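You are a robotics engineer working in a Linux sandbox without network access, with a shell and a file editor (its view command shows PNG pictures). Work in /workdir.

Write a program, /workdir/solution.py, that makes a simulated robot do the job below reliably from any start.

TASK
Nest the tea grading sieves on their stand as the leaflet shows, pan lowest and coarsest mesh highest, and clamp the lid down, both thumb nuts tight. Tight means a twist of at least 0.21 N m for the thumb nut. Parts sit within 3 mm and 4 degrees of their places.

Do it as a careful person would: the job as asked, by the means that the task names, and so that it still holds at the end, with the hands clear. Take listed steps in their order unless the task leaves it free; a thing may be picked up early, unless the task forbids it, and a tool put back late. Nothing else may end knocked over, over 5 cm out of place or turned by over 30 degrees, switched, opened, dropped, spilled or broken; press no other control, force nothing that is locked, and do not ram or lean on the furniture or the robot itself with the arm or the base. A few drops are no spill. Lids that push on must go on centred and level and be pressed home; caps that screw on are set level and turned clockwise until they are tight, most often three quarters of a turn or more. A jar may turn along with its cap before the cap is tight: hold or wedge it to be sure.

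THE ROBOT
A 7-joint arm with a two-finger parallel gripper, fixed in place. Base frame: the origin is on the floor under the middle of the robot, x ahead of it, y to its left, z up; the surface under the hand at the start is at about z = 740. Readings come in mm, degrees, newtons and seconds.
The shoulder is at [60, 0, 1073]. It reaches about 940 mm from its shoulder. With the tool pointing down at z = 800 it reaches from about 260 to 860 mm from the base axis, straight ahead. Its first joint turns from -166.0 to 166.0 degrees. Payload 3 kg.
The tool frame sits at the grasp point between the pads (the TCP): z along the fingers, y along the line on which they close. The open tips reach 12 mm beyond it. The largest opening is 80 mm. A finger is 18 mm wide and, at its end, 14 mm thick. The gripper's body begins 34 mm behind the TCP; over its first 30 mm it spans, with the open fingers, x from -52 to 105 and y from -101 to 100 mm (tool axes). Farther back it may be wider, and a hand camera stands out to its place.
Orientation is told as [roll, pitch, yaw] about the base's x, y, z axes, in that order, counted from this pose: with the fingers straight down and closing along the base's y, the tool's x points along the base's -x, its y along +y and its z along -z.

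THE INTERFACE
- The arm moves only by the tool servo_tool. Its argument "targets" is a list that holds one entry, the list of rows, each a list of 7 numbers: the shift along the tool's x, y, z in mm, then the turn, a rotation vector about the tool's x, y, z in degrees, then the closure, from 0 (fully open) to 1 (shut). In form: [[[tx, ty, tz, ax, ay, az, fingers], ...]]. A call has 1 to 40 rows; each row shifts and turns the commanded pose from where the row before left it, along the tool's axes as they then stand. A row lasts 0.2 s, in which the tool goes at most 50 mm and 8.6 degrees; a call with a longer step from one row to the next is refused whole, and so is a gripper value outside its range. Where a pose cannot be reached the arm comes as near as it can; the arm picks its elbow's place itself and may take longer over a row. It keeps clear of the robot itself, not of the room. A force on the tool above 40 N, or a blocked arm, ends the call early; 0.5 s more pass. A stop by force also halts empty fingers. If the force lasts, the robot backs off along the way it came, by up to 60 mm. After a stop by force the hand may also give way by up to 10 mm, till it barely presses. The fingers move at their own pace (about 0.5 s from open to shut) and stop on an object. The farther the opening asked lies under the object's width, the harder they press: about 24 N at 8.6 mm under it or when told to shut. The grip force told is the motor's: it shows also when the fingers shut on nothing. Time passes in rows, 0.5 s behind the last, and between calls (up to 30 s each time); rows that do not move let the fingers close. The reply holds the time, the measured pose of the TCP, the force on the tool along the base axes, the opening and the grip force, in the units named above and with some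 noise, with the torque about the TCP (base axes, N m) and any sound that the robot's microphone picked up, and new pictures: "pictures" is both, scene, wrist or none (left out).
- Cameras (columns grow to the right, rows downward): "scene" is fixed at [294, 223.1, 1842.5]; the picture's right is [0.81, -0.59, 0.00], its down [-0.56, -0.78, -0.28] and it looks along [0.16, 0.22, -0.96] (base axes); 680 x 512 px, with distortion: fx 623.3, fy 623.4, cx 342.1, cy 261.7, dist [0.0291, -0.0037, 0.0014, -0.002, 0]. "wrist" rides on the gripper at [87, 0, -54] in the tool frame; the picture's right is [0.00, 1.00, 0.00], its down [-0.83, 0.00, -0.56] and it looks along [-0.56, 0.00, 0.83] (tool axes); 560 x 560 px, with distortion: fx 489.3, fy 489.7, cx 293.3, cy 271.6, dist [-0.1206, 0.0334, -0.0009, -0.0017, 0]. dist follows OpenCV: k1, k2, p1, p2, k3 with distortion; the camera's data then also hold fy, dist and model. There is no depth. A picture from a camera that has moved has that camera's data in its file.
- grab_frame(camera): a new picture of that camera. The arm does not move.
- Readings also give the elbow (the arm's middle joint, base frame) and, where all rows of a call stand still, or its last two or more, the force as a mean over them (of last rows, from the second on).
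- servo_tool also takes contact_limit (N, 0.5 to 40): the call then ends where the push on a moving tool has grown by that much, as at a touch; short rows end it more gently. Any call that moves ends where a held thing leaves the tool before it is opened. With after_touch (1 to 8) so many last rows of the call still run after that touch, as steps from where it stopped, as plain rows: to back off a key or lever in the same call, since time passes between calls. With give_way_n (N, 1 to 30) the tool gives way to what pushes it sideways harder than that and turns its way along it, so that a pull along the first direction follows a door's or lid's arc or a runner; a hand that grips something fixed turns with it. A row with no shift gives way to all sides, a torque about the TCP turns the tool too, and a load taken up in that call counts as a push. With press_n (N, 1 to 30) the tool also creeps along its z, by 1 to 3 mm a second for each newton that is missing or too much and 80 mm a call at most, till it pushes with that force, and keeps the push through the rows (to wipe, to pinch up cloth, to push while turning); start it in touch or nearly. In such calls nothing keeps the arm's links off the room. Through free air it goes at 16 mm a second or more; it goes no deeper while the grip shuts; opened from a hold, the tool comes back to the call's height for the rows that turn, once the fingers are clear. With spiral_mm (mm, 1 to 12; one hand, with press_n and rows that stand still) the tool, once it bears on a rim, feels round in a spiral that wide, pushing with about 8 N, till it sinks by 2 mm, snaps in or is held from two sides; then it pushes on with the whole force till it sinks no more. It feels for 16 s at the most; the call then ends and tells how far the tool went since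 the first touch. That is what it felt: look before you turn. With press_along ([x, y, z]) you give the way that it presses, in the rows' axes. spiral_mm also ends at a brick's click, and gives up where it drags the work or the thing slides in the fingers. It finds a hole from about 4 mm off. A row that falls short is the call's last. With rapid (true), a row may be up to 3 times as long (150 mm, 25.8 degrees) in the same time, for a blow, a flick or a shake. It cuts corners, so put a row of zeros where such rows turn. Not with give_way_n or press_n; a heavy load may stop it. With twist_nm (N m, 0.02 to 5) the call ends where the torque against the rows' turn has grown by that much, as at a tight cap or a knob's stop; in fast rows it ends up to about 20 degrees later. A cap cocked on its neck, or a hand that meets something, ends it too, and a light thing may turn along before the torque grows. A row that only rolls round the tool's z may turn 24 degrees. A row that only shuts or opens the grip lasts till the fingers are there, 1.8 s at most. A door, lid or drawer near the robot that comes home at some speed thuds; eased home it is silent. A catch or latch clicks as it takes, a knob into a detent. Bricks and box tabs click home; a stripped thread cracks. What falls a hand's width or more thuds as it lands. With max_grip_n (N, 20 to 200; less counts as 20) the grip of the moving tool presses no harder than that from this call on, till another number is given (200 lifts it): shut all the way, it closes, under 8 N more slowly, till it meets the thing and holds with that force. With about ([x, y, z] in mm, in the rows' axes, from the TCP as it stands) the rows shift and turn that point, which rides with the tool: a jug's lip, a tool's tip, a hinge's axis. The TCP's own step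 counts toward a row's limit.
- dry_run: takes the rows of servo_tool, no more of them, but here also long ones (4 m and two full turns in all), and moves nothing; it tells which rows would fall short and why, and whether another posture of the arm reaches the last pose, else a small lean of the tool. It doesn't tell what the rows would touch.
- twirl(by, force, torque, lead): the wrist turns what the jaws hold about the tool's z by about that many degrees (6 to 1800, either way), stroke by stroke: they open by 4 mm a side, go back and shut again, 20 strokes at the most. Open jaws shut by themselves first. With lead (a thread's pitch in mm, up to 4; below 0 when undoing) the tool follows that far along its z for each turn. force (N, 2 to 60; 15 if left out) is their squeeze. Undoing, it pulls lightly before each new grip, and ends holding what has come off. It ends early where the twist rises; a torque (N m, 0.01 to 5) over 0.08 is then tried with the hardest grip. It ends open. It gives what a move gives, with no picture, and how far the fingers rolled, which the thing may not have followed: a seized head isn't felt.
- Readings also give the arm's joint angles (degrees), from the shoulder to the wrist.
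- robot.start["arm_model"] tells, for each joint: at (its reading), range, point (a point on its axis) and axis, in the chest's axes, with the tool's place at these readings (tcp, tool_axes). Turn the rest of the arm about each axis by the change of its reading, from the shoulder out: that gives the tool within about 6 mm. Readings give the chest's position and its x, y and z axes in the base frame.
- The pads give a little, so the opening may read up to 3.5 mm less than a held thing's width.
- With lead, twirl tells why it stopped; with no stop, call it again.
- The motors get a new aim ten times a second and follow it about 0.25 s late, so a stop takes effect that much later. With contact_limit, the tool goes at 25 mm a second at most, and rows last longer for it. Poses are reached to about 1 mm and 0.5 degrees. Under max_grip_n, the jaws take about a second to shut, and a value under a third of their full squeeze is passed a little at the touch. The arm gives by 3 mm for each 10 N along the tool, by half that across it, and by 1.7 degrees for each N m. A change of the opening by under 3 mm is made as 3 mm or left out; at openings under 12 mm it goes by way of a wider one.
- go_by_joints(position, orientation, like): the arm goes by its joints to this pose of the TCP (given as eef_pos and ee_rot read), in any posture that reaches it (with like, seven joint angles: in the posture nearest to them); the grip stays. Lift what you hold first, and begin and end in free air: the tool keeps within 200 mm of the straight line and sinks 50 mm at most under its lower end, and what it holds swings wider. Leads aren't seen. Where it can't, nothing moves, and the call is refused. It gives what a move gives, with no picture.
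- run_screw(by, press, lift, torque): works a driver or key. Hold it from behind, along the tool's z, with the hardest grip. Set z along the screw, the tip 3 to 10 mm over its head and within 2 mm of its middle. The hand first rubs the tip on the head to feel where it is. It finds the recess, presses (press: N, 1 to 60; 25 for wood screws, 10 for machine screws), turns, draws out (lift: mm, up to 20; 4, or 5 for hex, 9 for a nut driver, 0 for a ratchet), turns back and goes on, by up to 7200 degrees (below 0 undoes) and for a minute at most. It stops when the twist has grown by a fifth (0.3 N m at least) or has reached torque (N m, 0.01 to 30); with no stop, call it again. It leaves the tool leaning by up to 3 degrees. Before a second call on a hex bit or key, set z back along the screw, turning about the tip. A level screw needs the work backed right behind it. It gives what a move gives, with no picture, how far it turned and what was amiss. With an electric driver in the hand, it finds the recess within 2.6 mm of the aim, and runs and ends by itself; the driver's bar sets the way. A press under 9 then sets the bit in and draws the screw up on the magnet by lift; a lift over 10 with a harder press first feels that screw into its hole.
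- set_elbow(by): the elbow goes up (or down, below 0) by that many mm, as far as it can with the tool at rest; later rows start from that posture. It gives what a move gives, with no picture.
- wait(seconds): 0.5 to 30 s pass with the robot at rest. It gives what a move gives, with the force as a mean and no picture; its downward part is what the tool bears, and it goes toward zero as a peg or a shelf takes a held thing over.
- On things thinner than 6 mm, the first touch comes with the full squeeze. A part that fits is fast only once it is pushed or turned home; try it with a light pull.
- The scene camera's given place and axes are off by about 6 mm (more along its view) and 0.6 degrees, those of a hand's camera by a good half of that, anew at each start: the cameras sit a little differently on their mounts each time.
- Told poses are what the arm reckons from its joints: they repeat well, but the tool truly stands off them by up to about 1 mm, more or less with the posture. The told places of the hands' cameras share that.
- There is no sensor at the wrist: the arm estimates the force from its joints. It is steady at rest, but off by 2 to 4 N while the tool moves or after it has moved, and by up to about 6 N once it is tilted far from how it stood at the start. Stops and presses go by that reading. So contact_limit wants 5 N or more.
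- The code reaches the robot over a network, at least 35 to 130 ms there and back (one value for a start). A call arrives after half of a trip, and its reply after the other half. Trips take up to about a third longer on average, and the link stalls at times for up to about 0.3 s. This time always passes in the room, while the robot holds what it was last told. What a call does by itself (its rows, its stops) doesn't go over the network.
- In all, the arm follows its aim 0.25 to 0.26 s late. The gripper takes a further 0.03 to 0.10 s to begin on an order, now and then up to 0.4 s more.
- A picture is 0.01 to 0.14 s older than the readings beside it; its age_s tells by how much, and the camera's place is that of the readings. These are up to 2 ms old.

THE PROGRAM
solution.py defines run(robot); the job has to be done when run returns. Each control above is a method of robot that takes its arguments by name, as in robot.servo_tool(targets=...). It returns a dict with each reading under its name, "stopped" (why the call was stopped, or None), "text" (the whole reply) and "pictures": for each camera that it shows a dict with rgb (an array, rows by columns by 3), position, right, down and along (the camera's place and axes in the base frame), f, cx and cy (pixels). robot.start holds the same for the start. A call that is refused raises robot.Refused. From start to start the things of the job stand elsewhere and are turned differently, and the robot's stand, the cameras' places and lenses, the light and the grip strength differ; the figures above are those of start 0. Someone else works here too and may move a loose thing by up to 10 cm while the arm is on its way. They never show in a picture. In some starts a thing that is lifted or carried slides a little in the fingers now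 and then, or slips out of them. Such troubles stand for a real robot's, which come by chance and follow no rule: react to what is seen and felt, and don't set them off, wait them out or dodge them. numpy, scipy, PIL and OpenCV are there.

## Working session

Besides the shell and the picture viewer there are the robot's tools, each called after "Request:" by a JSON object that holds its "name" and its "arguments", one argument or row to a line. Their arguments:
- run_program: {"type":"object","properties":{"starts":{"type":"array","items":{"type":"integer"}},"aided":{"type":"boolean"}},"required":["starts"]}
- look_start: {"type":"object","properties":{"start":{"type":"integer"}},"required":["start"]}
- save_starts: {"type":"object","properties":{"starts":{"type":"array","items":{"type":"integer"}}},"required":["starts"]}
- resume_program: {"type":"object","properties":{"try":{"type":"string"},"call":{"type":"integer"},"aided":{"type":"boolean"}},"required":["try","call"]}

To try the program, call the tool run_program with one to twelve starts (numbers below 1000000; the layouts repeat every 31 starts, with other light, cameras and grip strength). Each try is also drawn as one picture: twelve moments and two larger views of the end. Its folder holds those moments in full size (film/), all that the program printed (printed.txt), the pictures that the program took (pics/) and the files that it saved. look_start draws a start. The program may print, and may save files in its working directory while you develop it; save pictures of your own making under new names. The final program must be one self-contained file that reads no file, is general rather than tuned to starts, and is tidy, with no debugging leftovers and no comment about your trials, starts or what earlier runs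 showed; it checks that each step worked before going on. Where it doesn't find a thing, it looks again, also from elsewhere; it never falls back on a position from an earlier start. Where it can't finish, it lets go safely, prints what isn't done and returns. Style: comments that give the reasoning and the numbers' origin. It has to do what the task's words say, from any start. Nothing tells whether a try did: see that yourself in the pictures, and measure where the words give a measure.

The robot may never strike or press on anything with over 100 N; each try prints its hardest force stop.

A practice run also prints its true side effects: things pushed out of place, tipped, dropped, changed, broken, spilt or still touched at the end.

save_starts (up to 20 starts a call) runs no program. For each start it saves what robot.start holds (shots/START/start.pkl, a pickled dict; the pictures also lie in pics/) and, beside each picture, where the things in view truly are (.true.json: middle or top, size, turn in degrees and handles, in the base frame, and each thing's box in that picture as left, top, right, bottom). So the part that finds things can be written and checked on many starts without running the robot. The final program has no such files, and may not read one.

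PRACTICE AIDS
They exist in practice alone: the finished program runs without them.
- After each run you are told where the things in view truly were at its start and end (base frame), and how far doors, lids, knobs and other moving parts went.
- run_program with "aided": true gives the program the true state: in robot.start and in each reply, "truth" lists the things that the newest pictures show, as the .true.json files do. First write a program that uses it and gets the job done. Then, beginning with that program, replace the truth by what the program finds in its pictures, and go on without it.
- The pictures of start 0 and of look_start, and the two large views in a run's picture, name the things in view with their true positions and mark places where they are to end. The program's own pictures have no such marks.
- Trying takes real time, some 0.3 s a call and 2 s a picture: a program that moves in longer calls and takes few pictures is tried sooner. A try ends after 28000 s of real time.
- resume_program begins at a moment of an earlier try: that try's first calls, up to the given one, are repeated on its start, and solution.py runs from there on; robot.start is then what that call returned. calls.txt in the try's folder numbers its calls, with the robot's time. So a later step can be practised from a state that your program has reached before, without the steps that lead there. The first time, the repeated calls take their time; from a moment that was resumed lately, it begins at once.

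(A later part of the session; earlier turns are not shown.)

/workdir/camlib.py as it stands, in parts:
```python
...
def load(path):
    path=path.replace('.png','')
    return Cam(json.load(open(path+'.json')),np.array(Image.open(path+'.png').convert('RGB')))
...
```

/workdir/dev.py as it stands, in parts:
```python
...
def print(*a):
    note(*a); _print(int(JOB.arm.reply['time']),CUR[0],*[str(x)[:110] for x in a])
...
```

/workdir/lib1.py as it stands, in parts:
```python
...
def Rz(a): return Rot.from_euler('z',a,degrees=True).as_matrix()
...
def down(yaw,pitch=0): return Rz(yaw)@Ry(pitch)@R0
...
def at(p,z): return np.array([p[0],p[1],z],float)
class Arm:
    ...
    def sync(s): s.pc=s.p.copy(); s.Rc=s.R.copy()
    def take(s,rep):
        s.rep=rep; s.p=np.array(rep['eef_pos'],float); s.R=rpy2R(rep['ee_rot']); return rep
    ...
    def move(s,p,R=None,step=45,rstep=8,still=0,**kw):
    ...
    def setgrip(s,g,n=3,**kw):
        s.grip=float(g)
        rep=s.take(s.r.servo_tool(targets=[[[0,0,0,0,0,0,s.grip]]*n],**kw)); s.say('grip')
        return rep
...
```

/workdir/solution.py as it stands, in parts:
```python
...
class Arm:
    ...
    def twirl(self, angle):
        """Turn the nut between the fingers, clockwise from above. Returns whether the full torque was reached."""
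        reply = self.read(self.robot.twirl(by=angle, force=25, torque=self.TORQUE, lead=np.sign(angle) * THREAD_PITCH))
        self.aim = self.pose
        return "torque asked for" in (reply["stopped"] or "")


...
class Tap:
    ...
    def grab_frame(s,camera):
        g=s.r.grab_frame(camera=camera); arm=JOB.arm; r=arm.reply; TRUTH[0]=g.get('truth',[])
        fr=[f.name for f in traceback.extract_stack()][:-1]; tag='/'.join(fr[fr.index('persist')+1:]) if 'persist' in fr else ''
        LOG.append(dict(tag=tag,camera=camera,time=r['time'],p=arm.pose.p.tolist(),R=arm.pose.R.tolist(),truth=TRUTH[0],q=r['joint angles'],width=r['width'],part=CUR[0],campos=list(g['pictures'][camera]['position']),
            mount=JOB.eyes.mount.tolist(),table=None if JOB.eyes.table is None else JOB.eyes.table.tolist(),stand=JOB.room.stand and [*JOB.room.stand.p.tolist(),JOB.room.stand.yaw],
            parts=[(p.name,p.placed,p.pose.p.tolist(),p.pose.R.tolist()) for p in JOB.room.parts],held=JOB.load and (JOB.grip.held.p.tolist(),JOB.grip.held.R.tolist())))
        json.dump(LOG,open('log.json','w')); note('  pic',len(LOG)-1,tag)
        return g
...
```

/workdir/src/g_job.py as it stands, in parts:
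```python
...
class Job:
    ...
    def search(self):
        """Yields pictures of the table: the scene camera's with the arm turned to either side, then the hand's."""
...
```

```bash
cd /workdir && cat > t_nut.py <<'EOF'
import json,numpy as np,glob,re,sys
for d in sorted(sum((glob.glob(f'runs/{p}_*') for p in sys.argv[1:]),[])):
    try: L=json.load(open(d+'/log.json'))
    except: continue
    tw=[(float(l.split()[0]),l) for l in open(d+'/detail.txt') if ' twirl ' in l]
    out=[];last=None
    for e in L:
        if 'height' not in e['tag']: continue
        n=[t for t in e['truth'] if t['name']=='thumb nut']
        if not n: continue
        t=min(n,key=lambda t:np.hypot(*(np.array(t['centre'][:2])-e['p'][:2])))
        w=[l for tt,l in tw if 0<e['time']-tt<2.5]
        if w:
            m=re.search(r'twirl (-?\d+) (T|F).*tilt [\d.]+ \[([-\d.]+), (\d+)',w[0])
            out.append(f"{m[2]}{float(m[3]):.0f}>{(last-t['yaw']+10)%360-10:.0f}")
        else: out.append('|')
        last=t['yaw']
    print(d[5:],' '.join(out))
print(t)
EOF
python t_nut.py 014 017 020; cat runs/01[12]_start40/printed.txt | cut -c1-700 | head -40
```

```text
014_start47 | F720>-2 F720>0 F720>-1 T21>11 | F720>2 F720>0 F720>0 T2>6 | T22>3
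014_start48 
014_start49 | F720>-1 F720>1 F720>1 T1>9 | F720>-3 F720>0 F720>0 T46>12 | T116>2
014_start50 | F720>-2 F720>0 F720>-2 T22>13 | F720>349 F720>0 F720>0 T21>23 | T39>0
014_start51 | F720>1 F720>0 T692>-3 | F720>3 F720>-1 F720>1 T2>6 | T2>0
014_start52 | F720>0 F720>-1 F720>-1 T45>11 | F720>-2 F720>0 F720>0 T11>14 | T46>2
017_start53 | F720>-2 F720>0 F720>0 T1>11 | F720>2 F720>4 T692>-1 | T344>5
017_start54 | F720>-1 F720>0 F720>-2 T2>11 | F720>2 F720>0 F720>0 T2>5 | T11>3
017_start55 | F720>-1 F720>0 F720>-1 T11>15 | F720>-7 F720>0 F720>-1 T11>20 | T11>0
017_start57 | F720>-1 F720>0 F720>0 T11>11 | F720>346 F720>1 F720>0 T21>24 | T12>0
017_start59 | F720>1 F720>0 F720>0 T2>7 | F720>0 F720>1 F720>0 T1>10 | T111>5
017_start79 | F720>345 F720>3 F720>0 T21>21 | F720>-2 F720>1 F720>2 T56>8 | T200>3
020_start62 | F720>-1 F720>0 F720>-1 T2>12 | F720>3 F720>0 F720>-1 T1>8 | F522>3 F2>0 F2>-1 F2>0 F2>0 F2>0 F2>0 F2>0
020_start63 | F720>3 F720>1 F720>0 T2>4 | F720>2 F720>0 T692>1 | T1>3
020_start64 | F720>-10 F720>0 F720>0 T11>20 | F720>0 F720>0 F720>1 T46>11 | T18>2
020_start65 | F720>7 F720>0 T692>-1 | F720>1 F720>0 F720>-1 T510>14 | T1>1
020_start66 | F720>8 F720>0 T710>-1 | F720>1 F720>3 T710>7 | T1>7
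020_start67 | F720>0 F720>1 F720>-1 T11>10 | F720>-9 F720>0 F720>0 T12>20 | T206>1
020_start68 | F720>1 F720>0 F720>-1 T11>12 | F720>-1 F720>0 F720>1 T2>9 | T364>1
020_start69 | F720>1 F720>8 T686>0 | F720>-1 F720>0 F720>0 T2>11 | T1>2
020_start70 | F720>-2 F720>-4 F720>-8 T21>23 | F720>1 F720>0 F720>0 T46>9 | T22>4
020_start71 | F720>1 F720>0 F720>0 T11>12 | F720>1 F720>1 F720>-1 T1>8 | T11>0
020_start87 | F720>-2 F720>2 F720>0 T11>13 | F720>-7 F720>-2 F720>348 T21>31 | T11>1
020_start89 | F720>0 F720>0 F720>-1 T45>12 | F720>-2 F720>0 T692>-3 | T164>2
{'name': 'thumb nut', 'centre': [566.0, 515.0, 946.0], 'size': [32.0, 32.0, 17.0], 'yaw': -146.0, 'tilt': 0, 'foot_top_z': [938.0, 955.0]}
Traceback (most recent call last):
  File "solution.py", line 1068, in run
    JOB=Job(robot); JOB.do()
                    ~~~~~~^^
  File "solution.py", line 970, in do
    self.survey()
    ~~~~~~~~~~~^^
  File "solution.py", line 815, in survey
    scene = self.overview()
  File "solution.py", line 812, in overview
    return self.eyes.look("scene")
           ~~~~~~~~~~~~~~^^^^^^^^^
  File "solution.py", line 993, in look
    r=s.robot.grab_frame(camera=camera); s.arm.read(r); s.truth=r['truth']; s.note(s.truth)
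                                         ~~~~~~~~~~^^^
  File "solution.py", line 221, in read
    self.pose = Pose(reply["eef_pos"],
                     ~~~~~^^^^^^^^^^^
KeyError: 'eef_pos'
   in hand bar off [ 0.4 -0.2 -0.6] tilt 0 tool tilt 0.1 yaw -180.0 w 27.2 q [13.2, 18.4, -0.7, 140.9, 0.3, 20.7, -66.7] t 41.3
   spot [-259.   92.    0.] 209.10687959991452
   in hand bar off [ 0.1 -0.2 -0.8] tilt 0 tool tilt 0.1 yaw -179.9 w 27.2 q [28.7, 19.4, 1.3, 154.0, -5.0, 6.6, -43.9] t 45.0
   put [12.0] -> -0.20000000000004547 t 47.7
   clear_bar [] -> None t 48.8
   in hand pan off [ 0.9  0.4 -0.1] tilt 1 tool tilt 0.0 yaw 21.1 w 3.5 q [-19.2, 36.2, -0.9, 108.2, 0.9, 35.5, 89.3] t 69.7
   in hand pan off [ 0.7 -0.5  1. ] tilt 1 tool tilt 0.1 yaw 21.2 w 3.5 q [1.7, 29.7, 7.8, 124.1, -8.4, 26.5, 91.3] t 76.2
   put [14.0] -> 0.20000000000004547 t 81.4
   seated pan [0. 1. 0.] tilt 0
   stack [0] -> None t 84.2
   in hand blue sieve off [ 0.1 -0.4  0.2] tilt 1 tool tilt 0.4 yaw -23.5 w 3.2 q [24.8, 38.8, -0.3, 103.4, 0.2, 38.2, 89.9] t 103.4
   in hand blue sieve off [0.6 0.2 0.2] tilt 1 tool tilt 0.1 yaw -24.4 w 3.2 q [15.9, 26.1, -5.3, 125.0, 4.9, 29.0, 82.4] t 109.5
   put [14.0] -> -0.5 t 113.2
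   seated blue sieve [0. 1. 0.] tilt 0
   stack [1] -> None t 116.1
   in hand green sieve off [-0.2 -0.3 -0.1] tilt 1 tool tilt 0.1 yaw 38.5 w 3.5 q [-12.7, 10.4, 0.1, 156.1, -0.6, 13.5, 90.5] t 134.9
   in hand green sieve off [ 0.3 -0.7 -0.3] tilt 1 tool tilt 0.1 yaw 37.7 w 3.5 q [1.2, 23.1, 9.0, 125.4, -6.5, 31.9, 92.7] t 140.0
```

```bash
cd /workdir && for f in runs/01[47]_*/detail.txt runs/020_*/detail.txt; do echo -n "$(dirname $f | cut -c6-): "; grep -o "width: [23][0-9.]* | finger_force: [0-9.]*" $f | tr '\n' ' '; echo; done | grep force; grep -n twirl runs/020_start62/calls.txt; cat e7.py; cat lib1.py | head -60
```

```text
014_start47: width: 31.3 | finger_force: 34.8 width: 29.2 | finger_force: 34.9 
014_start50: width: 31.2 | finger_force: 37.0 width: 30.4 | finger_force: 34.7 
014_start51: width: 3.2 | finger_force: 39.9 width: 29.2 | finger_force: 39.7 width: 29.2 | finger_force: 40.3 
017_start53: width: 29.2 | finger_force: 39.5 
017_start55: width: 29.2 | finger_force: 21.8 
020_start62: width: 29.4 | finger_force: 21.7 
020_start63: width: 29.4 | finger_force: 22.3 
020_start65: width: 29.2 | finger_force: 20.3 
020_start68: width: 29.3 | finger_force: 40.0 width: 29.3 | finger_force: 39.9 
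020_start70: width: 30.7 | finger_force: 30.8 
020_start71: width: 29.1 | finger_force: 41.7 
020_start87: width: 29.2 | finger_force: 43.2 
020_start89: width: 31.3 | finger_force: 32.0 width: 29.2 | finger_force: 31.4 
283:283 498.0 s twirl
290:290 553.3 s twirl
295:295 606.8 s twirl
301:301 621.4 s twirl
315:315 686.2 s twirl
321:321 739.0 s twirl
328:328 794.5 s twirl
332:332 807.8 s twirl
343:343 879.8 s twirl
350:350 916.9 s twirl
357:357 949.2 s twirl
364:364 982.6 s twirl
371:371 1019.8 s twirl
378:378 1053.5 s twirl
385:385 1088.8 s twirl
392:392 1125.1 s twirl
def short(r):
    print(' | '.join(l for l in r['text'].split('\n') if not l.startswith(('chest','elbow','wrist_force'))), '| stopped=',r['stopped'])
def run(robot):
    a=Arm(robot); print(list(robot.start.keys()))
    r=a.take(robot.twirl(by=720,force=25,torque=0.35,lead=1.25)); short(r); print(list(r.keys())); truth(a,'thumb nut','wrist')
    r=a.take(robot.twirl(by=90,force=25,torque=0.35,lead=1.25)); short(r); truth(a,'thumb nut','wrist')
    a.sync(); a.setgrip(1)
    for i in range(10):
        a.move(a.pc,a.Rc@Rz(1.0),still=2)
    truth(a,'thumb nut','wrist')
    a.setgrip(.4)
import numpy as np, cv2, pickle
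from scipy.spatial.transform import Rotation as Rot
np.set_printoptions(precision=2,suppress=True)
R0=np.diag([-1.,1.,-1.])
def rpy2R(r): return Rot.from_euler('xyz',r,degrees=True).as_matrix()@R0
def Rz(a): return Rot.from_euler('z',a,degrees=True).as_matrix()
def Ry(a): return Rot.from_euler('y',a,degrees=True).as_matrix()
def Rx(a): return Rot.from_euler('x',a,degrees=True).as_matrix()
def down(yaw,pitch=0): return Rz(yaw)@Ry(pitch)@R0
def unit(a): return np.array([np.cos(np.radians(a)),np.sin(np.radians(a)),0])
def at(p,z): return np.array([p[0],p[1],z],float)
class Arm:
    def __init__(s,robot):
        s.r=robot; s.take(robot.start); s.grip=1-robot.start['width']/80 if robot.start['finger_force']<5 else 1.; s.grip=max(0,s.grip); s.sync()
    def sync(s): s.pc=s.p.copy(); s.Rc=s.R.copy()
    def take(s,rep):
        s.rep=rep; s.p=np.array(rep['eef_pos'],float); s.R=rpy2R(rep['ee_rot']); return rep
    def rows(s,p,R,step=45,rstep=8):
        d=np.asarray(p,float)-s.pc; rv=Rot.from_matrix(s.Rc.T@R).as_rotvec(degrees=True)
        n=max(1,int(np.ceil(max(np.linalg.norm(d)/step,np.linalg.norm(rv)/rstep))))
        out=[];Rc=s.Rc.copy();dR=Rot.from_rotvec(rv/n,degrees=True).as_matrix()
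        for i in range(n):
            out.append([*map(float,Rc.T@d/n),*map(float,rv/n),s.grip]);Rc=Rc@dR
        return out
    def say(s,tag):
        rep=s.rep
        print(tag,'t',rep['time'],s.p,'err',s.p-s.pc,Rot.from_matrix(s.R@s.Rc.T).as_rotvec(degrees=True).round(1),rep['stopped'],'F',rep.get('mean force',rep['wrist_force']),'M',rep['moment'],'w',rep['width'],rep['finger_force'])
    def move(s,p,R=None,step=45,rstep=8,still=0,**kw):
        R=s.Rc if R is None else R
        rows=s.rows(p,R,step,rstep)+[[0,0,0,0,0,0,s.grip]]*still
        while len(rows)>40:
            s.take(s.r.servo_tool(targets=[rows[:40]]));rows=rows[40:]
        rep=s.take(s.r.servo_tool(targets=[rows],**kw)); s.pc=np.array(p,float); s.Rc=R.copy()
        s.say('move')
        if rep['stopped'] or 'press_n' in kw: print(rep['text']); s.sync()
        return rep
    def setgrip(s,g,n=3,**kw):
        s.grip=float(g)
        rep=s.take(s.r.servo_tool(targets=[[[0,0,0,0,0,0,s.grip]]*n],**kw)); s.say('grip')
        return rep
    def look(s,target,dist,yaw,pitch=0,**kw):
        R=down(yaw,pitch); al=R@np.array([-0.5627,0,0.8267]); cam=np.asarray(target,float)-dist*al
        return s.move(cam-R@np.array([87,0,-54.]),R,still=2,**kw)
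def truth(a,name,cam='scene'):
    r=a.r.grab_frame(camera=cam)
    l=[t for t in r['truth'] if t['name']==name]
    print('  truth',[(t['name'],t['centre'],t['tilt'],t['yaw']) for t in l])
    return l
def R2rpy(R): return [float(v) for v in Rot.from_matrix(R@R0).as_euler('xyz',degrees=True)]
class Kin:
    def __init__(s,st):
        m=st['arm_model']; s.q0=np.array(m['at']); s.rng=np.array(m['range']); o=np.array(st['chest position']); A=np.array(st['chest axes']).T
        s.pt=np.array(m['point'])@A.T+o; s.ax=np.array(m['axis'])@A.T; s.ax/=np.linalg.norm(s.ax,axis=1)[:,None]
        s.tcp=A@m['tcp']+o; s.R=Rot.from_matrix(A@np.array(m['tool_axes']).T).as_matrix()
    def fk(s,q):
        Rs=Rot.from_rotvec(s.ax*np.radians(q-s.q0)[:,None]).as_matrix(); R=np.eye(3); t=np.zeros(3); P=[];A=[]
        for i in range(7):
            P.append(R@s.pt[i]+t); A.append(R@s.ax[i]); t=t+R@(s.pt[i]-Rs[i]@s.pt[i]); R=R@Rs[i]
        return R@s.tcp+t,R@s.R,np.array(P),np.array(A)
    def ik(s,p,R):
```

```bash
cd /workdir && cat > e8.py <<'EOF'
def yaw(a):
    r=a.r.grab_frame(camera='wrist'); l=[t for t in r['truth'] if t['name']=='thumb nut']
    t=min(l,key=lambda t:np.hypot(*(np.array(t['centre'][:2])-a.p[:2]))); return t['yaw']
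def run(robot):
    a=Arm(robot); a.say=lambda t:None
    y0=yaw(a)
    r=a.take(robot.twirl(by=690,force=25,torque=0.35,lead=1.25)); print(r['text'].split('\n')[-4:],r['stopped'])
    a.sync(); a.setgrip(0.45); print('rest',a.rep['moment'],'nut',(y0-yaw(a))%360)
    a.setgrip(1); f0=a.rep['ee_rot'][2]
    for i in range(22):
        a.move(a.pc,a.Rc@Rz(3.0),still=3)
        print(i,'hand',round(f0-a.rep['ee_rot'][2],1),'Mz',a.rep['moment'][2],'w',a.rep['width'],'nut',(y0-yaw(a)+180)%360-180)
    a.setgrip(0.45); print('open',a.rep['moment'],'nut',(y0-yaw(a)+180)%360-180)
    a.move(a.pc,a.Rc@Rz(3.0),still=3); print('free on',a.rep['moment'])
    a.move(a.pc,a.Rc@Rz(-66.0),still=3); print('free back',a.rep['moment'])
    for f in (60,60,25,25):
        r=a.take(robot.twirl(by=40,force=f,torque=0.35,lead=1.25)); print(f,r['fingers rolled'],r['strokes'],r['stopped'],r['joint angles'],r['time'],(y0-yaw(a)+180)%360-180)
EOF
cat lib1.py e8.py > solution.py
```

```text
(no output)
```

Request:
{"name": "resume_program", "arguments": {
  "try": "020_start62",
  "call": 290,
  "aided": true
}}

```text
start 62: the program ran to its end; ended at 683 s after 61 calls; force stops 0; side effects: none; picture: runs/021_start62/film.png
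truly, at the start (base frame, mm): sieve stand middle [555.0, 557.0, 849.0], turned -55.0 degrees; brass pan middle [698.0, 124.0, 756.0], turned -1.0 degrees; blue sieve middle [430.0, 699.0, 756.0], turned -45.0 degrees; green sieve middle [605.0, 341.0, 756.0], turned 38.0 degrees; yellow sieve middle [351.0, 815.0, 756.0], turned -129.0 degrees; orange sieve middle [706.0, 424.0, 756.0], turned -42.0 degrees; red sieve middle [262.0, 567.0, 756.0], turned 159.0 degrees; sieve lid middle [130.0, 684.0, 753.0], turned -35.0 degrees; clamp bar middle [432.0, 460.0, 758.0], turned -41.0 degrees; thumb nut middle [640.0, 219.0, 748.0], turned -59.0 degrees; thumb nut middle [503.0, 258.0, 748.0], turned 97.0 degrees; bar rest middle [432.0, 460.0, 746.0], turned -41.0 degrees
truly, at the end (base frame, mm): sieve stand middle [555.0, 557.0, 849.0], turned -55.0 degrees; brass pan middle [555.0, 558.0, 772.0], turned 29.0 degrees; blue sieve middle [555.0, 557.0, 796.0], turned -55.0 degrees; green sieve middle [555.0, 557.0, 820.0], turned 48.0 degrees; yellow sieve middle [555.0, 557.0, 844.0], turned -157.0 degrees; orange sieve middle [554.0, 557.0, 868.0], turned -32.0 degrees; red sieve middle [555.0, 557.0, 892.0], turned 133.0 degrees; sieve lid middle [554.0, 557.0, 913.0], turned -71.0 degrees; clamp bar middle [555.0, 557.0, 933.0], turned -55.0 degrees; thumb nut middle [601.0, 491.0, 946.0], turned 97.0 degrees; bar rest middle [432.0, 460.0, 746.0], turned -41.0 degrees; leaflet middle [806.0, 633.0, 873.0], turned -37.0 degrees
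['chest position: [-0.1, -0.1, 1072.8]', 'chest axes: [[1.0, 0.0, 0.0], [0.0, 1.0, 0.0], [0.0, 0.0, 1.0]]', 'fingers rolled: 690.0', 'strokes: 5'] None
rest [0.04, 0.05, 0.03] nut 331.0
0 hand 2.9 Mz 0.03 w 29.4 nut -26.0
1 hand 6.0 Mz 0.04 w 29.4 nut -23.0
2 hand 8.8 Mz 0.06 w 29.4 nut -20.0
3 hand 11.7 Mz -0.04 w 29.4 nut -18.0
4 hand 14.8 Mz -0.06 w 29.4 nut -14.0
5 hand 17.9 Mz -0.1 w 29.4 nut -11.0
6 hand 20.9 Mz 0.04 w 29.4 nut -8.0
7 hand 24.1 Mz 0.0 w 29.4 nut -5.0
8 hand 26.9 Mz -0.04 w 29.4 nut -2.0
9 hand 29.9 Mz 0.13 w 29.4 nut 0.0
10 hand 32.8 Mz 0.17 w 29.4 nut 3.0
11 hand 35.5 Mz 0.24 w 29.4 nut 6.0
12 hand 38.5 Mz 0.25 w 29.4 nut 8.0
13 hand 40.8 Mz 0.13 w 29.7 nut 9.0
14 hand 41.0 Mz 0.07 w 29.7 nut 9.0
15 hand 41.1 Mz 0.07 w 29.7 nut 9.0
16 hand 41.1 Mz 0.01 w 29.7 nut 9.0
17 hand 41.1 Mz 0.04 w 29.7 nut 9.0
18 hand 41.1 Mz 0.0 w 29.7 nut 9.0
19 hand 41.1 Mz 0.03 w 29.7 nut 9.0
20 hand 41.1 Mz 0.0 w 29.7 nut 9.0
21 hand 41.1 Mz 0.02 w 29.7 nut 9.0
open [0.28, 0.09, -0.11] nut 9.0
free on [0.27, 0.09, -0.11]
free back [0.27, 0.05, -0.08]
60 21.0 2 the twist at the wrist rose to the torque asked for [86.8, 79.4, -89.2, 73.3, 79.0, 92.2, 72.9] 641.8 11.0
60 1.0 2 the twist at the wrist rose to the torque asked for [87.0, 74.9, -83.9, 74.3, 73.5, 87.9, 29.3] 661.0 12.0
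25 0.0 2 the twist at the wrist rose to the torque asked for [86.9, 73.7, -82.5, 74.4, 72.0, 86.9, 29.4] 672.4 12.0
25 1.0 2 the twist at the wrist rose to the torque asked for [86.9, 72.8, -81.5, 74.5, 70.8, 86.1, 29.8] 683.3 12.0
```

```bash
cd /workdir && cat > e8.py <<'EOF'
def yaw(a):
    r=a.r.grab_frame(camera='wrist'); l=[t for t in r['truth'] if t['name']=='thumb nut']
    t=min(l,key=lambda t:np.hypot(*(np.array(t['centre'][:2])-a.p[:2]))); return t['yaw']
def run(robot):
    a=Arm(robot); a.say=lambda t:None
    y0=yaw(a); R=a.R.copy(); p=np.array([600.9,492.6,953.8]); R=down(a.rep['ee_rot'][2]+60)
    x=lambda:(y0-yaw(a)+180)%360-180
    a.setgrip(0.45); a.move(p,R,still=2); print('q',a.rep['joint angles'])
    for by in (720,200,200):
        r=a.take(robot.twirl(by=by,force=25,lead=1.25)); print(r['fingers rolled'],r['strokes'],r['stopped'],r['joint angles'],r['time'],x())
        a.sync(); a.setgrip(0.45); a.move(p,R,still=2)
    def stroke(n,step,**kw):
        a.setgrip(1); m0=a.rep['moment'][2]; f0=a.rep['ee_rot'][2]
        r=a.take(robot.servo_tool(targets=[[[0,0,0,0,0,step,1]]*n],**kw)); a.sync(); ms=[r['moment'][2]]
        for i in range(4): ms.append(robot.wait(seconds=0.5)['moment'][2])
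        print('stroke',n,step,kw,r['stopped'],'hand',round((f0-r['ee_rot'][2])%360,1),'M',m0,ms,'nut',x(),end=' ')
        a.setgrip(0.45); print('open',a.rep['moment'][2],x()); a.move(p,R,still=2)
    for t in (0.15,0.2,0.25,0.3,0.3,0.35,0.35,0.35,0.4,0.4,0.45,0.45): stroke(20,3,twist_nm=t)
    stroke(20,3); stroke(20,3)
EOF
cat lib1.py e8.py > solution.py
```

```text
(no output)
```

Request:
{"name": "resume_program", "arguments": {
  "try": "020_start62",
  "call": 290,
  "aided": true
}}

```text
start 62: the program ran to its end; ended at 846 s after 155 calls; force stops 0; side effects: none; picture: runs/022_start62/film.png
truly, at the start (base frame, mm): sieve stand middle [555.0, 557.0, 849.0], turned -55.0 degrees; brass pan middle [698.0, 124.0, 756.0], turned -1.0 degrees; blue sieve middle [430.0, 699.0, 756.0], turned -45.0 degrees; green sieve middle [605.0, 341.0, 756.0], turned 38.0 degrees; yellow sieve middle [351.0, 815.0, 756.0], turned -129.0 degrees; orange sieve middle [706.0, 424.0, 756.0], turned -42.0 degrees; red sieve middle [262.0, 567.0, 756.0], turned 159.0 degrees; sieve lid middle [130.0, 684.0, 753.0], turned -35.0 degrees; clamp bar middle [432.0, 460.0, 758.0], turned -41.0 degrees; thumb nut middle [640.0, 219.0, 748.0], turned -59.0 degrees; thumb nut middle [503.0, 258.0, 748.0], turned 97.0 degrees; bar rest middle [432.0, 460.0, 746.0], turned -41.0 degrees
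truly, at the end (base frame, mm): sieve stand middle [555.0, 557.0, 849.0], turned -55.0 degrees; brass pan middle [555.0, 557.0, 772.0], turned 29.0 degrees; blue sieve middle [556.0, 557.0, 796.0], turned -55.0 degrees; green sieve middle [555.0, 557.0, 820.0], turned 49.0 degrees; yellow sieve middle [556.0, 557.0, 844.0], turned -156.0 degrees; orange sieve middle [556.0, 558.0, 868.0], turned -31.0 degrees; red sieve middle [557.0, 558.0, 892.0], turned 134.0 degrees; sieve lid middle [558.0, 559.0, 913.0], turned -70.0 degrees; clamp bar middle [556.0, 557.0, 933.0], turned -54.0 degrees; thumb nut middle [601.0, 491.0, 946.0], turned 95.0 degrees; bar rest middle [432.0, 460.0, 746.0], turned -41.0 degrees; leaflet middle [806.0, 633.0, 873.0], turned -37.0 degrees
one [43.0, 39.5, -0.8, 78.2, 0.2, 62.4, 76.2] 597.3 -15.0
200.0 4 None [72.4, 48.4, -44.0, 76.7, 34.4, 68.4, 90.0] 636.6 10.0
1.0 2 it turns too hard, or the strokes slip, at about 0.39 N m [83.2, 62.5, -67.9, 74.5, 57.0, 78.6, -58.3] 660.2 11.0
stroke 20 3 {'twist_nm': 0.15} stopped in row 2: the torque grew by the amount asked; the commanded pose is now the measured one hand 0.5 M -0.05 [0.02, 0.0, 0.13, 0.17, 0.1] nut 11.0 open 0.07 11.0
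stroke 20 3 {'twist_nm': 0.2} stopped in row 11: the torque grew by the amount asked; the commanded pose is now the measured one hand 26.2 M -0.02 [0.04, -0.01, 0.08, 0.02, 0.0] nut 11.0 open 0.05 11.0
stroke 20 3 {'twist_nm': 0.25} stopped in row 11: the torque grew by the amount asked; the commanded pose is now the measured one hand 25.5 M -0.06 [0.05, 0.09, -0.06, 0.04, -0.05] nut 11.0 open -0.04 11.0
stroke 20 3 {'twist_nm': 0.3} stopped in row 10: the torque grew by the amount asked; the commanded pose is now the measured one hand 25.9 M -0.15 [-0.23, -0.11, -0.13, -0.05, -0.05] nut 11.0 open -0.15 11.0
stroke 20 3 {'twist_nm': 0.3} None hand 60.0 M 0.2 [0.05, 0.01, -0.01, -0.07, -0.08] nut 11.0 open -0.03 11.0
stroke 20 3 {'twist_nm': 0.35} stopped in row 12: the torque grew by the amount asked; the commanded pose is now the measured one hand 30.8 M 0.1 [0.12, 0.25, 0.22, 0.26, 0.27] nut 12.0 open 0.02 12.0
stroke 20 3 {'twist_nm': 0.35} None hand 60.0 M 0.08 [0.08, 0.04, -0.03, 0.0, -0.03] nut 12.0 open 0.12 12.0
stroke 20 3 {'twist_nm': 0.35} stopped in row 2: the torque grew by the amount asked; the commanded pose is now the measured one hand 1.6 M -0.22 [-0.09, -0.08, 0.03, 0.02, -0.03] nut 12.0 open 0.02 12.0
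stroke 20 3 {'twist_nm': 0.4} stopped in row 12: the torque grew by the amount asked; the commanded pose is now the measured one hand 31.9 M 0.06 [0.22, 0.33, 0.27, 0.33, 0.26] nut 13.0 open 0.11 13.0
stroke 20 3 {'twist_nm': 0.4} None hand 60.0 M 0.17 [0.06, 0.0, -0.04, -0.02, -0.04] nut 13.0 open 0.07 13.0
stroke 20 3 {'twist_nm': 0.45} None hand 59.8 M -0.06 [0.16, 0.05, 0.05, 0.08, 0.01] nut 13.0 open 0.15 13.0
stroke 20 3 {'twist_nm': 0.45} stopped in row 12: the torque grew by the amount asked; the commanded pose is now the measured one hand 31.3 M 0.0 [0.2, 0.24, 0.25, 0.26, 0.24] nut 14.0 open 0.02 14.0
stroke 20 3 {} None hand 59.9 M -0.07 [-0.07, -0.16, -0.25, -0.25, -0.25] nut 14.0 open -0.17 14.0
stroke 20 3 {} None hand 60.1 M 0.08 [-0.1, -0.17, -0.16, -0.23, -0.19] nut 14.0 open -0.13 14.0
```

```bash
cd /workdir && cat > t_shift.py <<'EOF'
import json,numpy as np,glob,re,sys
for d in sorted(sum((glob.glob(f'runs/{p}_*') for p in sys.argv[1:]),[])):
    try: L=json.load(open(d+'/log.json'))
    except: continue
    out=[];S=None;last=None
    for e in L:
        T={t['name']:t for t in e['truth']}
        if 'sieve stand' in T: S=T['sieve stand']
        if 'sieve lid' not in T or T['sieve lid']['centre'][2]<900 or T['sieve lid']['centre'][2]>915: continue
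        tag='L' if e['tag'].startswith('stack') else 'B' if 'bar' in e['tag'] else 'N' if 'fit_nut' in e['tag'] else 'T'
        v=np.array(T['sieve lid']['centre'][:2])-S['centre'][:2]; s=f"{v[0]:.0f},{v[1]:.0f}"
        if (tag,s)!=last: out.append(tag+s)
        last=(tag,s)
    print(d[5:],' '.join(out))
EOF
python t_shift.py 014 017 020
```

```text
014_start47 L2,0 B2,0 N2,0 T2,0
014_start48 L1,0 B1,0 N1,0 N2,0 T2,0 N2,0 T2,0 N2,0 T2,0 N2,0 T2,0 N2,0 T2,0 N2,0
014_start49 L0,0 B0,0 N0,0 T0,0 T1,0 T0,0
014_start50 L0,1 B0,1 N0,1 N1,1 T1,1 N1,1 T1,1
014_start51 L1,0 B1,0 N1,0 T1,0 N1,0 T1,0
014_start52 L0,-1 B0,-1 N0,-1 T0,-1 T0,0 T1,0
017_start53 L1,1 B1,1 N1,1 T1,1 T2,1
017_start54 L0,1 B0,1 N0,1 T0,1
017_start55 L1,0 B1,0 N1,0 T1,0 T1,-1 T1,0 T0,0 T1,0
017_start57 L0,1 B0,1 N0,1 T0,1
017_start59 L0,0 B0,0 N0,0 T0,0
017_start79 L0,0 B0,0 N0,0 T0,0 N0,0 T0,0 T0,-1 T0,0 T0,1 T0,0
020_start62 L-1,1 B-1,1 N-1,1 N-1,0 T-1,0 T-1,1 T0,1 T0,0
020_start63 L0,0 B0,0 N0,0 T0,0 T0,-1 T0,0 T1,-1 T1,0
020_start64 L1,0 B1,0 N1,0 T1,0 T0,0 T1,0 T0,0 T0,1
020_start65 L-1,1 B-1,1 N-1,1 N-1,0 T-1,0 T0,1 T1,1 T1,2 T1,1
020_start66 L0,0 B0,0 N0,0 T0,0 T1,0
020_start67 L0,0 B0,0 N0,0 T0,0 T-1,0 T0,0 T0,1 T0,0
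020_start68 L1,0 B1,0 N1,0 T1,0 N1,0 N0,0 T0,0 T1,0 T0,0
020_start69 L1,-1 B1,-1 N1,-1 T1,-1 T0,-1 T0,0
020_start70 L0,1 B0,1 N0,1 T0,1 N0,1 T0,1
020_start71 L1,0 B1,0 N1,0 N0,0 T0,0 N0,0 N0,1 T0,1 T0,0 T1,0
020_start87 L-1,0 B-1,0 N-1,0 N-1,1 N-1,0 T-1,0 T-1,1
020_start89 L1,1 B1,1 N1,1 N1,0 T1,0 T2,0 T1,0 T1,1
```

```bash
cd /workdir && cat > e8.py <<'EOF'
def yaw(a):
    r=a.r.grab_frame(camera='wrist'); l=[t for t in r['truth'] if t['name']=='thumb nut']
    t=min(l,key=lambda t:np.hypot(*(np.array(t['centre'][:2])-a.p[:2]))); a.lid=[t['centre'][:2] for t in r['truth'] if t['name'] in('sieve lid','sieve stand')]; return t['yaw']
def run(robot):
    a=Arm(robot); a.say=lambda t:None
    y0=yaw(a); p=np.array([601.0,492.4,954.0]); R=down(42.3+110)
    x=lambda:(y0-yaw(a)+180)%360-180
    a.setgrip(0.45); a.move(at(p,957),R,still=2); print('q',a.rep['joint angles'])
    def home():
        a.sync(); a.setgrip(0.45); a.move(p,R,still=2)
        for i in range(2): a.move(a.pc+0.8*(p-a.p)*[1,1,0],R,still=2)
    for by,f in [(520,25),(100,25),(100,25),(100,25)]+[(30,25)]*5+[(30,60)]*5:
        t=a.rep['time']; r=a.take(robot.twirl(by=by,force=f,torque=0.35,lead=1.25))
        print(by,f,r['fingers rolled'],r['strokes'],r['stopped'],np.round(r['joint angles']),round(r['time']-t),a.p,x(),a.lid)
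        home()
EOF
cat lib1.py e8.py > solution.py
```

```text
(no output)
```

Request:
{"name": "resume_program", "arguments": {
  "try": "020_start62",
  "call": 290,
  "aided": true
}}

```text
start 62: the program ran to its end; ended at 753 s after 87 calls; force stops 0; side effects: none; picture: runs/023_start62/film.png
truly, at the start (base frame, mm): sieve stand middle [555.0, 557.0, 849.0], turned -55.0 degrees; brass pan middle [698.0, 124.0, 756.0], turned -1.0 degrees; blue sieve middle [430.0, 699.0, 756.0], turned -45.0 degrees; green sieve middle [605.0, 341.0, 756.0], turned 38.0 degrees; yellow sieve middle [351.0, 815.0, 756.0], turned -129.0 degrees; orange sieve middle [706.0, 424.0, 756.0], turned -42.0 degrees; red sieve middle [262.0, 567.0, 756.0], turned 159.0 degrees; sieve lid middle [130.0, 684.0, 753.0], turned -35.0 degrees; clamp bar middle [432.0, 460.0, 758.0], turned -41.0 degrees; thumb nut middle [640.0, 219.0, 748.0], turned -59.0 degrees; thumb nut middle [503.0, 258.0, 748.0], turned 97.0 degrees; bar rest middle [432.0, 460.0, 746.0], turned -41.0 degrees
truly, at the end (base frame, mm): sieve stand middle [555.0, 557.0, 849.0], turned -55.0 degrees; brass pan middle [555.0, 558.0, 772.0], turned 29.0 degrees; blue sieve middle [555.0, 557.0, 796.0], turned -55.0 degrees; green sieve middle [555.0, 557.0, 820.0], turned 48.0 degrees; yellow sieve middle [556.0, 558.0, 844.0], turned -157.0 degrees; orange sieve middle [556.0, 558.0, 868.0], turned -32.0 degrees; red sieve middle [557.0, 558.0, 892.0], turned 133.0 degrees; sieve lid middle [557.0, 559.0, 913.0], turned -70.0 degrees; clamp bar middle [555.0, 557.0, 933.0], turned -55.0 degrees; thumb nut middle [509.0, 623.0, 954.0], turned -11.0 degrees; thumb nut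 middle [601.0, 492.0, 946.0], turned 98.0 degrees; bar rest middle [432.0, 460.0, 746.0], turned -41.0 degrees; leaflet middle [806.0, 633.0, 873.0], turned -37.0 degrees
q [21.3, 42.9, 29.4, 77.5, -21.8, 64.9, -99.1]
520 25 520.0 4 None [40. 39.  4. 78. -3. 62. 51.] 29 [600.6 491.7 954.3] 160.0 [[555.0, 557.0], [554.0, 558.0]]
100 25 100.0 2 None [ 32.  40.  14.  78. -10.  62.  -5.] 7 [600.7 491.8 954.3] -100.0 [[555.0, 557.0], [555.0, 558.0]]
100 25 100.0 2 None [ 32.  40.  13.  78. -10.  63.  -5.] 8 [600.7 491.7 954. ] -12.0 [[555.0, 557.0], [555.0, 558.0]]
100 25 21.0 2 the twist at the wrist rose to the torque asked for [ 24.  42.  25.  78. -18.  64. -70.] 12 [600.4 491.7 953.8] 11.0 [[555.0, 557.0], [555.0, 558.0]]
30 25 30.0 1 None [ 24.  42.  25.  78. -18.  64. -71.] 6 [600.5 491.8 954.3] 11.0 [[555.0, 557.0], [555.0, 558.0]]
30 25 30.0 1 None [ 24.  42.  25.  78. -18.  64. -71.] 6 [600.9 491.5 953.6] 11.0 [[555.0, 557.0], [555.0, 558.0]]
30 25 30.0 1 None [ 24.  42.  25.  78. -18.  64. -71.] 6 [600.8 491.4 954.4] 11.0 [[555.0, 557.0], [556.0, 558.0]]
30 25 30.0 1 None [ 25.  42.  24.  78. -18.  64. -71.] 6 [600.5 492.2 954. ] 11.0 [[555.0, 557.0], [556.0, 559.0]]
30 25 30.0 1 None [ 25.  42.  24.  78. -18.  64. -71.] 6 [600.5 491.8 954.2] 11.0 [[555.0, 557.0], [556.0, 559.0]]
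30 60 30.0 1 None [ 25.  42.  24.  78. -18.  64. -71.] 6 [600.7 491.7 953.5] 11.0 [[555.0, 557.0], [556.0, 559.0]]
30 60 30.0 1 None [ 25.  42.  24.  78. -18.  64. -72.] 6 [600.5 491.7 954.1] 11.0 [[555.0, 557.0], [557.0, 559.0]]
30 60 30.0 1 None [ 25.  42.  24.  78. -18.  64. -71.] 6 [601.  491.7 954.2] 11.0 [[555.0, 557.0], [557.0, 559.0]]
30 60 30.0 1 None [ 25.  42.  24.  78. -18.  64. -71.] 6 [600.7 492.1 954.4] 11.0 [[555.0, 557.0], [557.0, 559.0]]
30 60 30.0 1 None [ 25.  42.  24.  78. -18.  64. -71.] 6 [600.7 491.9 954.1] 11.0 [[555.0, 557.0], [557.0, 559.0]]
```

```bash
cd /workdir && cat > e8.py <<'EOF'
def yaw(a):
    r=a.r.grab_frame(camera='wrist'); l=[t for t in r['truth'] if t['name']=='thumb nut']
    t=min(l,key=lambda t:np.hypot(*(np.array(t['centre'][:2])-a.p[:2]))); a.lid=[t['centre'][:2] for t in r['truth'] if t['name'] in('sieve lid','sieve stand')]; return t['yaw']
def run(robot):
    a=Arm(robot); a.say=lambda t:None
    y0=yaw(a)+13; p=np.array([601.0,492.4,954.0]); R=down(42.3+45)
    x=lambda:(y0-yaw(a)+180)%360-180
    print('q',a.rep['joint angles'],a.rep['elbow'],a.p)
    for i in range(2):
        r=a.take(robot.set_elbow(by=300)); print('elbow',r['joint angles'],r['elbow'],a.p,r['stopped'],r['time'])
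    def home():
        a.sync(); a.setgrip(0.45); a.move(p,R,still=2)
        for i in range(2): a.move(a.pc+0.8*(p-a.p)*[1,1,0],R,still=2)
    home(); print('q',a.rep['joint angles'],a.p)
    for k in range(16):
        tq=(0.35,0.45)[k%2]
        r=a.take(robot.twirl(by=-(40+13*k%50),force=60,torque=0.6,lead=-1.25)); home(); x0=x(); m=r['stopped']
        t=a.rep['time']; r=a.take(robot.twirl(by=100,force=25,torque=tq,lead=1.25))
        print(x0,m and m[:20],'|',tq,r['fingers rolled'],r['strokes'],r['stopped'] and r['stopped'][-30:],np.round(r['joint angles'])[[2,6]],round(r['time']-t),x(),a.lid)
        home()
        if abs(a.rep['joint angles'][2])>35: a.take(robot.set_elbow(by=300)); home()
EOF
cat lib1.py e8.py > solution.py
```

```text
(no output)
```

Request:
{"name": "resume_program", "arguments": {
  "try": "020_start62",
  "call": 343,
  "aided": true
}}

```text
start 62: the program ran to its end; ended at 1350 s after 199 calls; force stops 0; side effects: none; picture: runs/024_start62/film.png
truly, at the start (base frame, mm): sieve stand middle [555.0, 557.0, 849.0], turned -55.0 degrees; brass pan middle [698.0, 124.0, 756.0], turned -1.0 degrees; blue sieve middle [430.0, 699.0, 756.0], turned -45.0 degrees; green sieve middle [605.0, 341.0, 756.0], turned 38.0 degrees; yellow sieve middle [351.0, 815.0, 756.0], turned -129.0 degrees; orange sieve middle [706.0, 424.0, 756.0], turned -42.0 degrees; red sieve middle [262.0, 567.0, 756.0], turned 159.0 degrees; sieve lid middle [130.0, 684.0, 753.0], turned -35.0 degrees; clamp bar middle [432.0, 460.0, 758.0], turned -41.0 degrees; thumb nut middle [640.0, 219.0, 748.0], turned -59.0 degrees; thumb nut middle [503.0, 258.0, 748.0], turned 97.0 degrees; bar rest middle [432.0, 460.0, 746.0],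 turned -41.0 degrees
truly, at the end (base frame, mm): sieve stand middle [563.0, 545.0, 849.0], turned -62.0 degrees; brass pan middle [563.0, 546.0, 772.0], turned 22.0 degrees; blue sieve middle [563.0, 545.0, 796.0], turned -63.0 degrees; green sieve middle [562.0, 545.0, 820.0], turned 41.0 degrees; yellow sieve middle [563.0, 545.0, 844.0], turned -164.0 degrees; orange sieve middle [563.0, 546.0, 868.0], turned -38.0 degrees; red sieve middle [564.0, 546.0, 892.0], turned 126.0 degrees; sieve lid middle [564.0, 546.0, 913.0], turned -77.0 degrees; clamp bar middle [563.0, 545.0, 933.0], turned -62.0 degrees; thumb nut middle [600.0, 475.0, 946.0], turned 80.0 degrees; bar rest middle [432.0, 460.0, 746.0], turned -41.0 degrees; leaflet middle [806.0, 633.0, 873.0], turned -37.0 degrees
q [86.8, 76.4, -86.1, 73.8, 75.9, 90.1, 119.8] [159.9, 303.1, 1142.0] [600.2 490.9 955.5]
elbow [86.8, 76.5, -86.1, 73.8, 75.9, 90.1, 119.8] [159.9, 303.1, 1142.0] [600.2 490.9 955.5] None 880.7
elbow [86.8, 76.5, -86.1, 73.8, 75.9, 90.1, 119.8] [159.9, 303.1, 1142.0] [600.2 490.9 955.5] None 881.6
q [87.4, 84.3, -95.4, 74.7, 85.9, 96.6, 118.5] [597.5 488.5 955.4]
12.0 None | 0.35 100.0 3 None [-30.  47.] 15 13.0 [[555.0, 556.0], [555.0, 557.0]]
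-8.0 None | 0.45 100.0 2 None [-5. 53.] 8 10.0 [[555.0, 556.0], [556.0, 557.0]]
-23.0 None | 0.35 48.0 2 t rose to the torque asked for [ 12. -29.] 14 10.0 [[555.0, 556.0], [556.0, 557.0]]
-36.0 None | 0.45 100.0 3 None [ 5. 32.] 17 10.0 [[555.0, 556.0], [556.0, 557.0]]
1.0 None | 0.35 2.0 2 t rose to the torque asked for [ 16. -28.] 12 9.0 [[555.0, 555.0], [556.0, 557.0]]
-11.0 None | 0.45 100.0 2 None [ 1. 55.] 8 14.0 [[555.0, 554.0], [556.0, 556.0]]
13.0 None | 0.35 12.0 2 t rose to the torque asked for [ 15. -21.] 12 13.0 [[555.0, 554.0], [556.0, 556.0]]
13.0 the grip shut on not | 0.45 21.0 2 t rose to the torque asked for [ 14. -17.] 12 20.0 [[555.0, 553.0], [558.0, 556.0]]
19.0 None | 0.35 22.0 2 t rose to the torque asked for [ 14. -16.] 12 22.0 [[555.0, 553.0], [557.0, 556.0]]
22.0 None | 0.45 100.0 4 None [ 5. 38.] 23 24.0 [[555.0, 549.0], [557.0, 552.0]]
24.0 the jaws are shut, a | 0.35 0.0 0 the grip shut on nothing [ 19. -37.] 3 25.0 [[556.0, 548.0], [560.0, 551.0]]
25.0 the grip shut on not | 0.45 0.0 0 the grip shut on nothing [ 19. -38.] 3 25.0 [[557.0, 548.0], [561.0, 550.0]]
25.0 the grip shut on not | 0.35 0.0 0 the grip shut on nothing [ 19. -38.] 3 25.0 [[558.0, 547.0], [561.0, 549.0]]
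26.0 the grip shut on not | 0.45 1.0 1 the grip shut on nothing [ 17. -31.] 15 27.0 [[560.0, 546.0], [562.0, 547.0]]
27.0 the grip shut on not | 0.35 0.0 0 the grip shut on nothing [ 19. -38.] 2 27.0 [[561.0, 546.0], [563.0, 547.0]]
27.0 the grip shut on not | 0.45 0.0 0 aws are shut, and hold nothing [ 18. -38.] 3 28.0 [[563.0, 545.0], [564.0, 546.0]]
```

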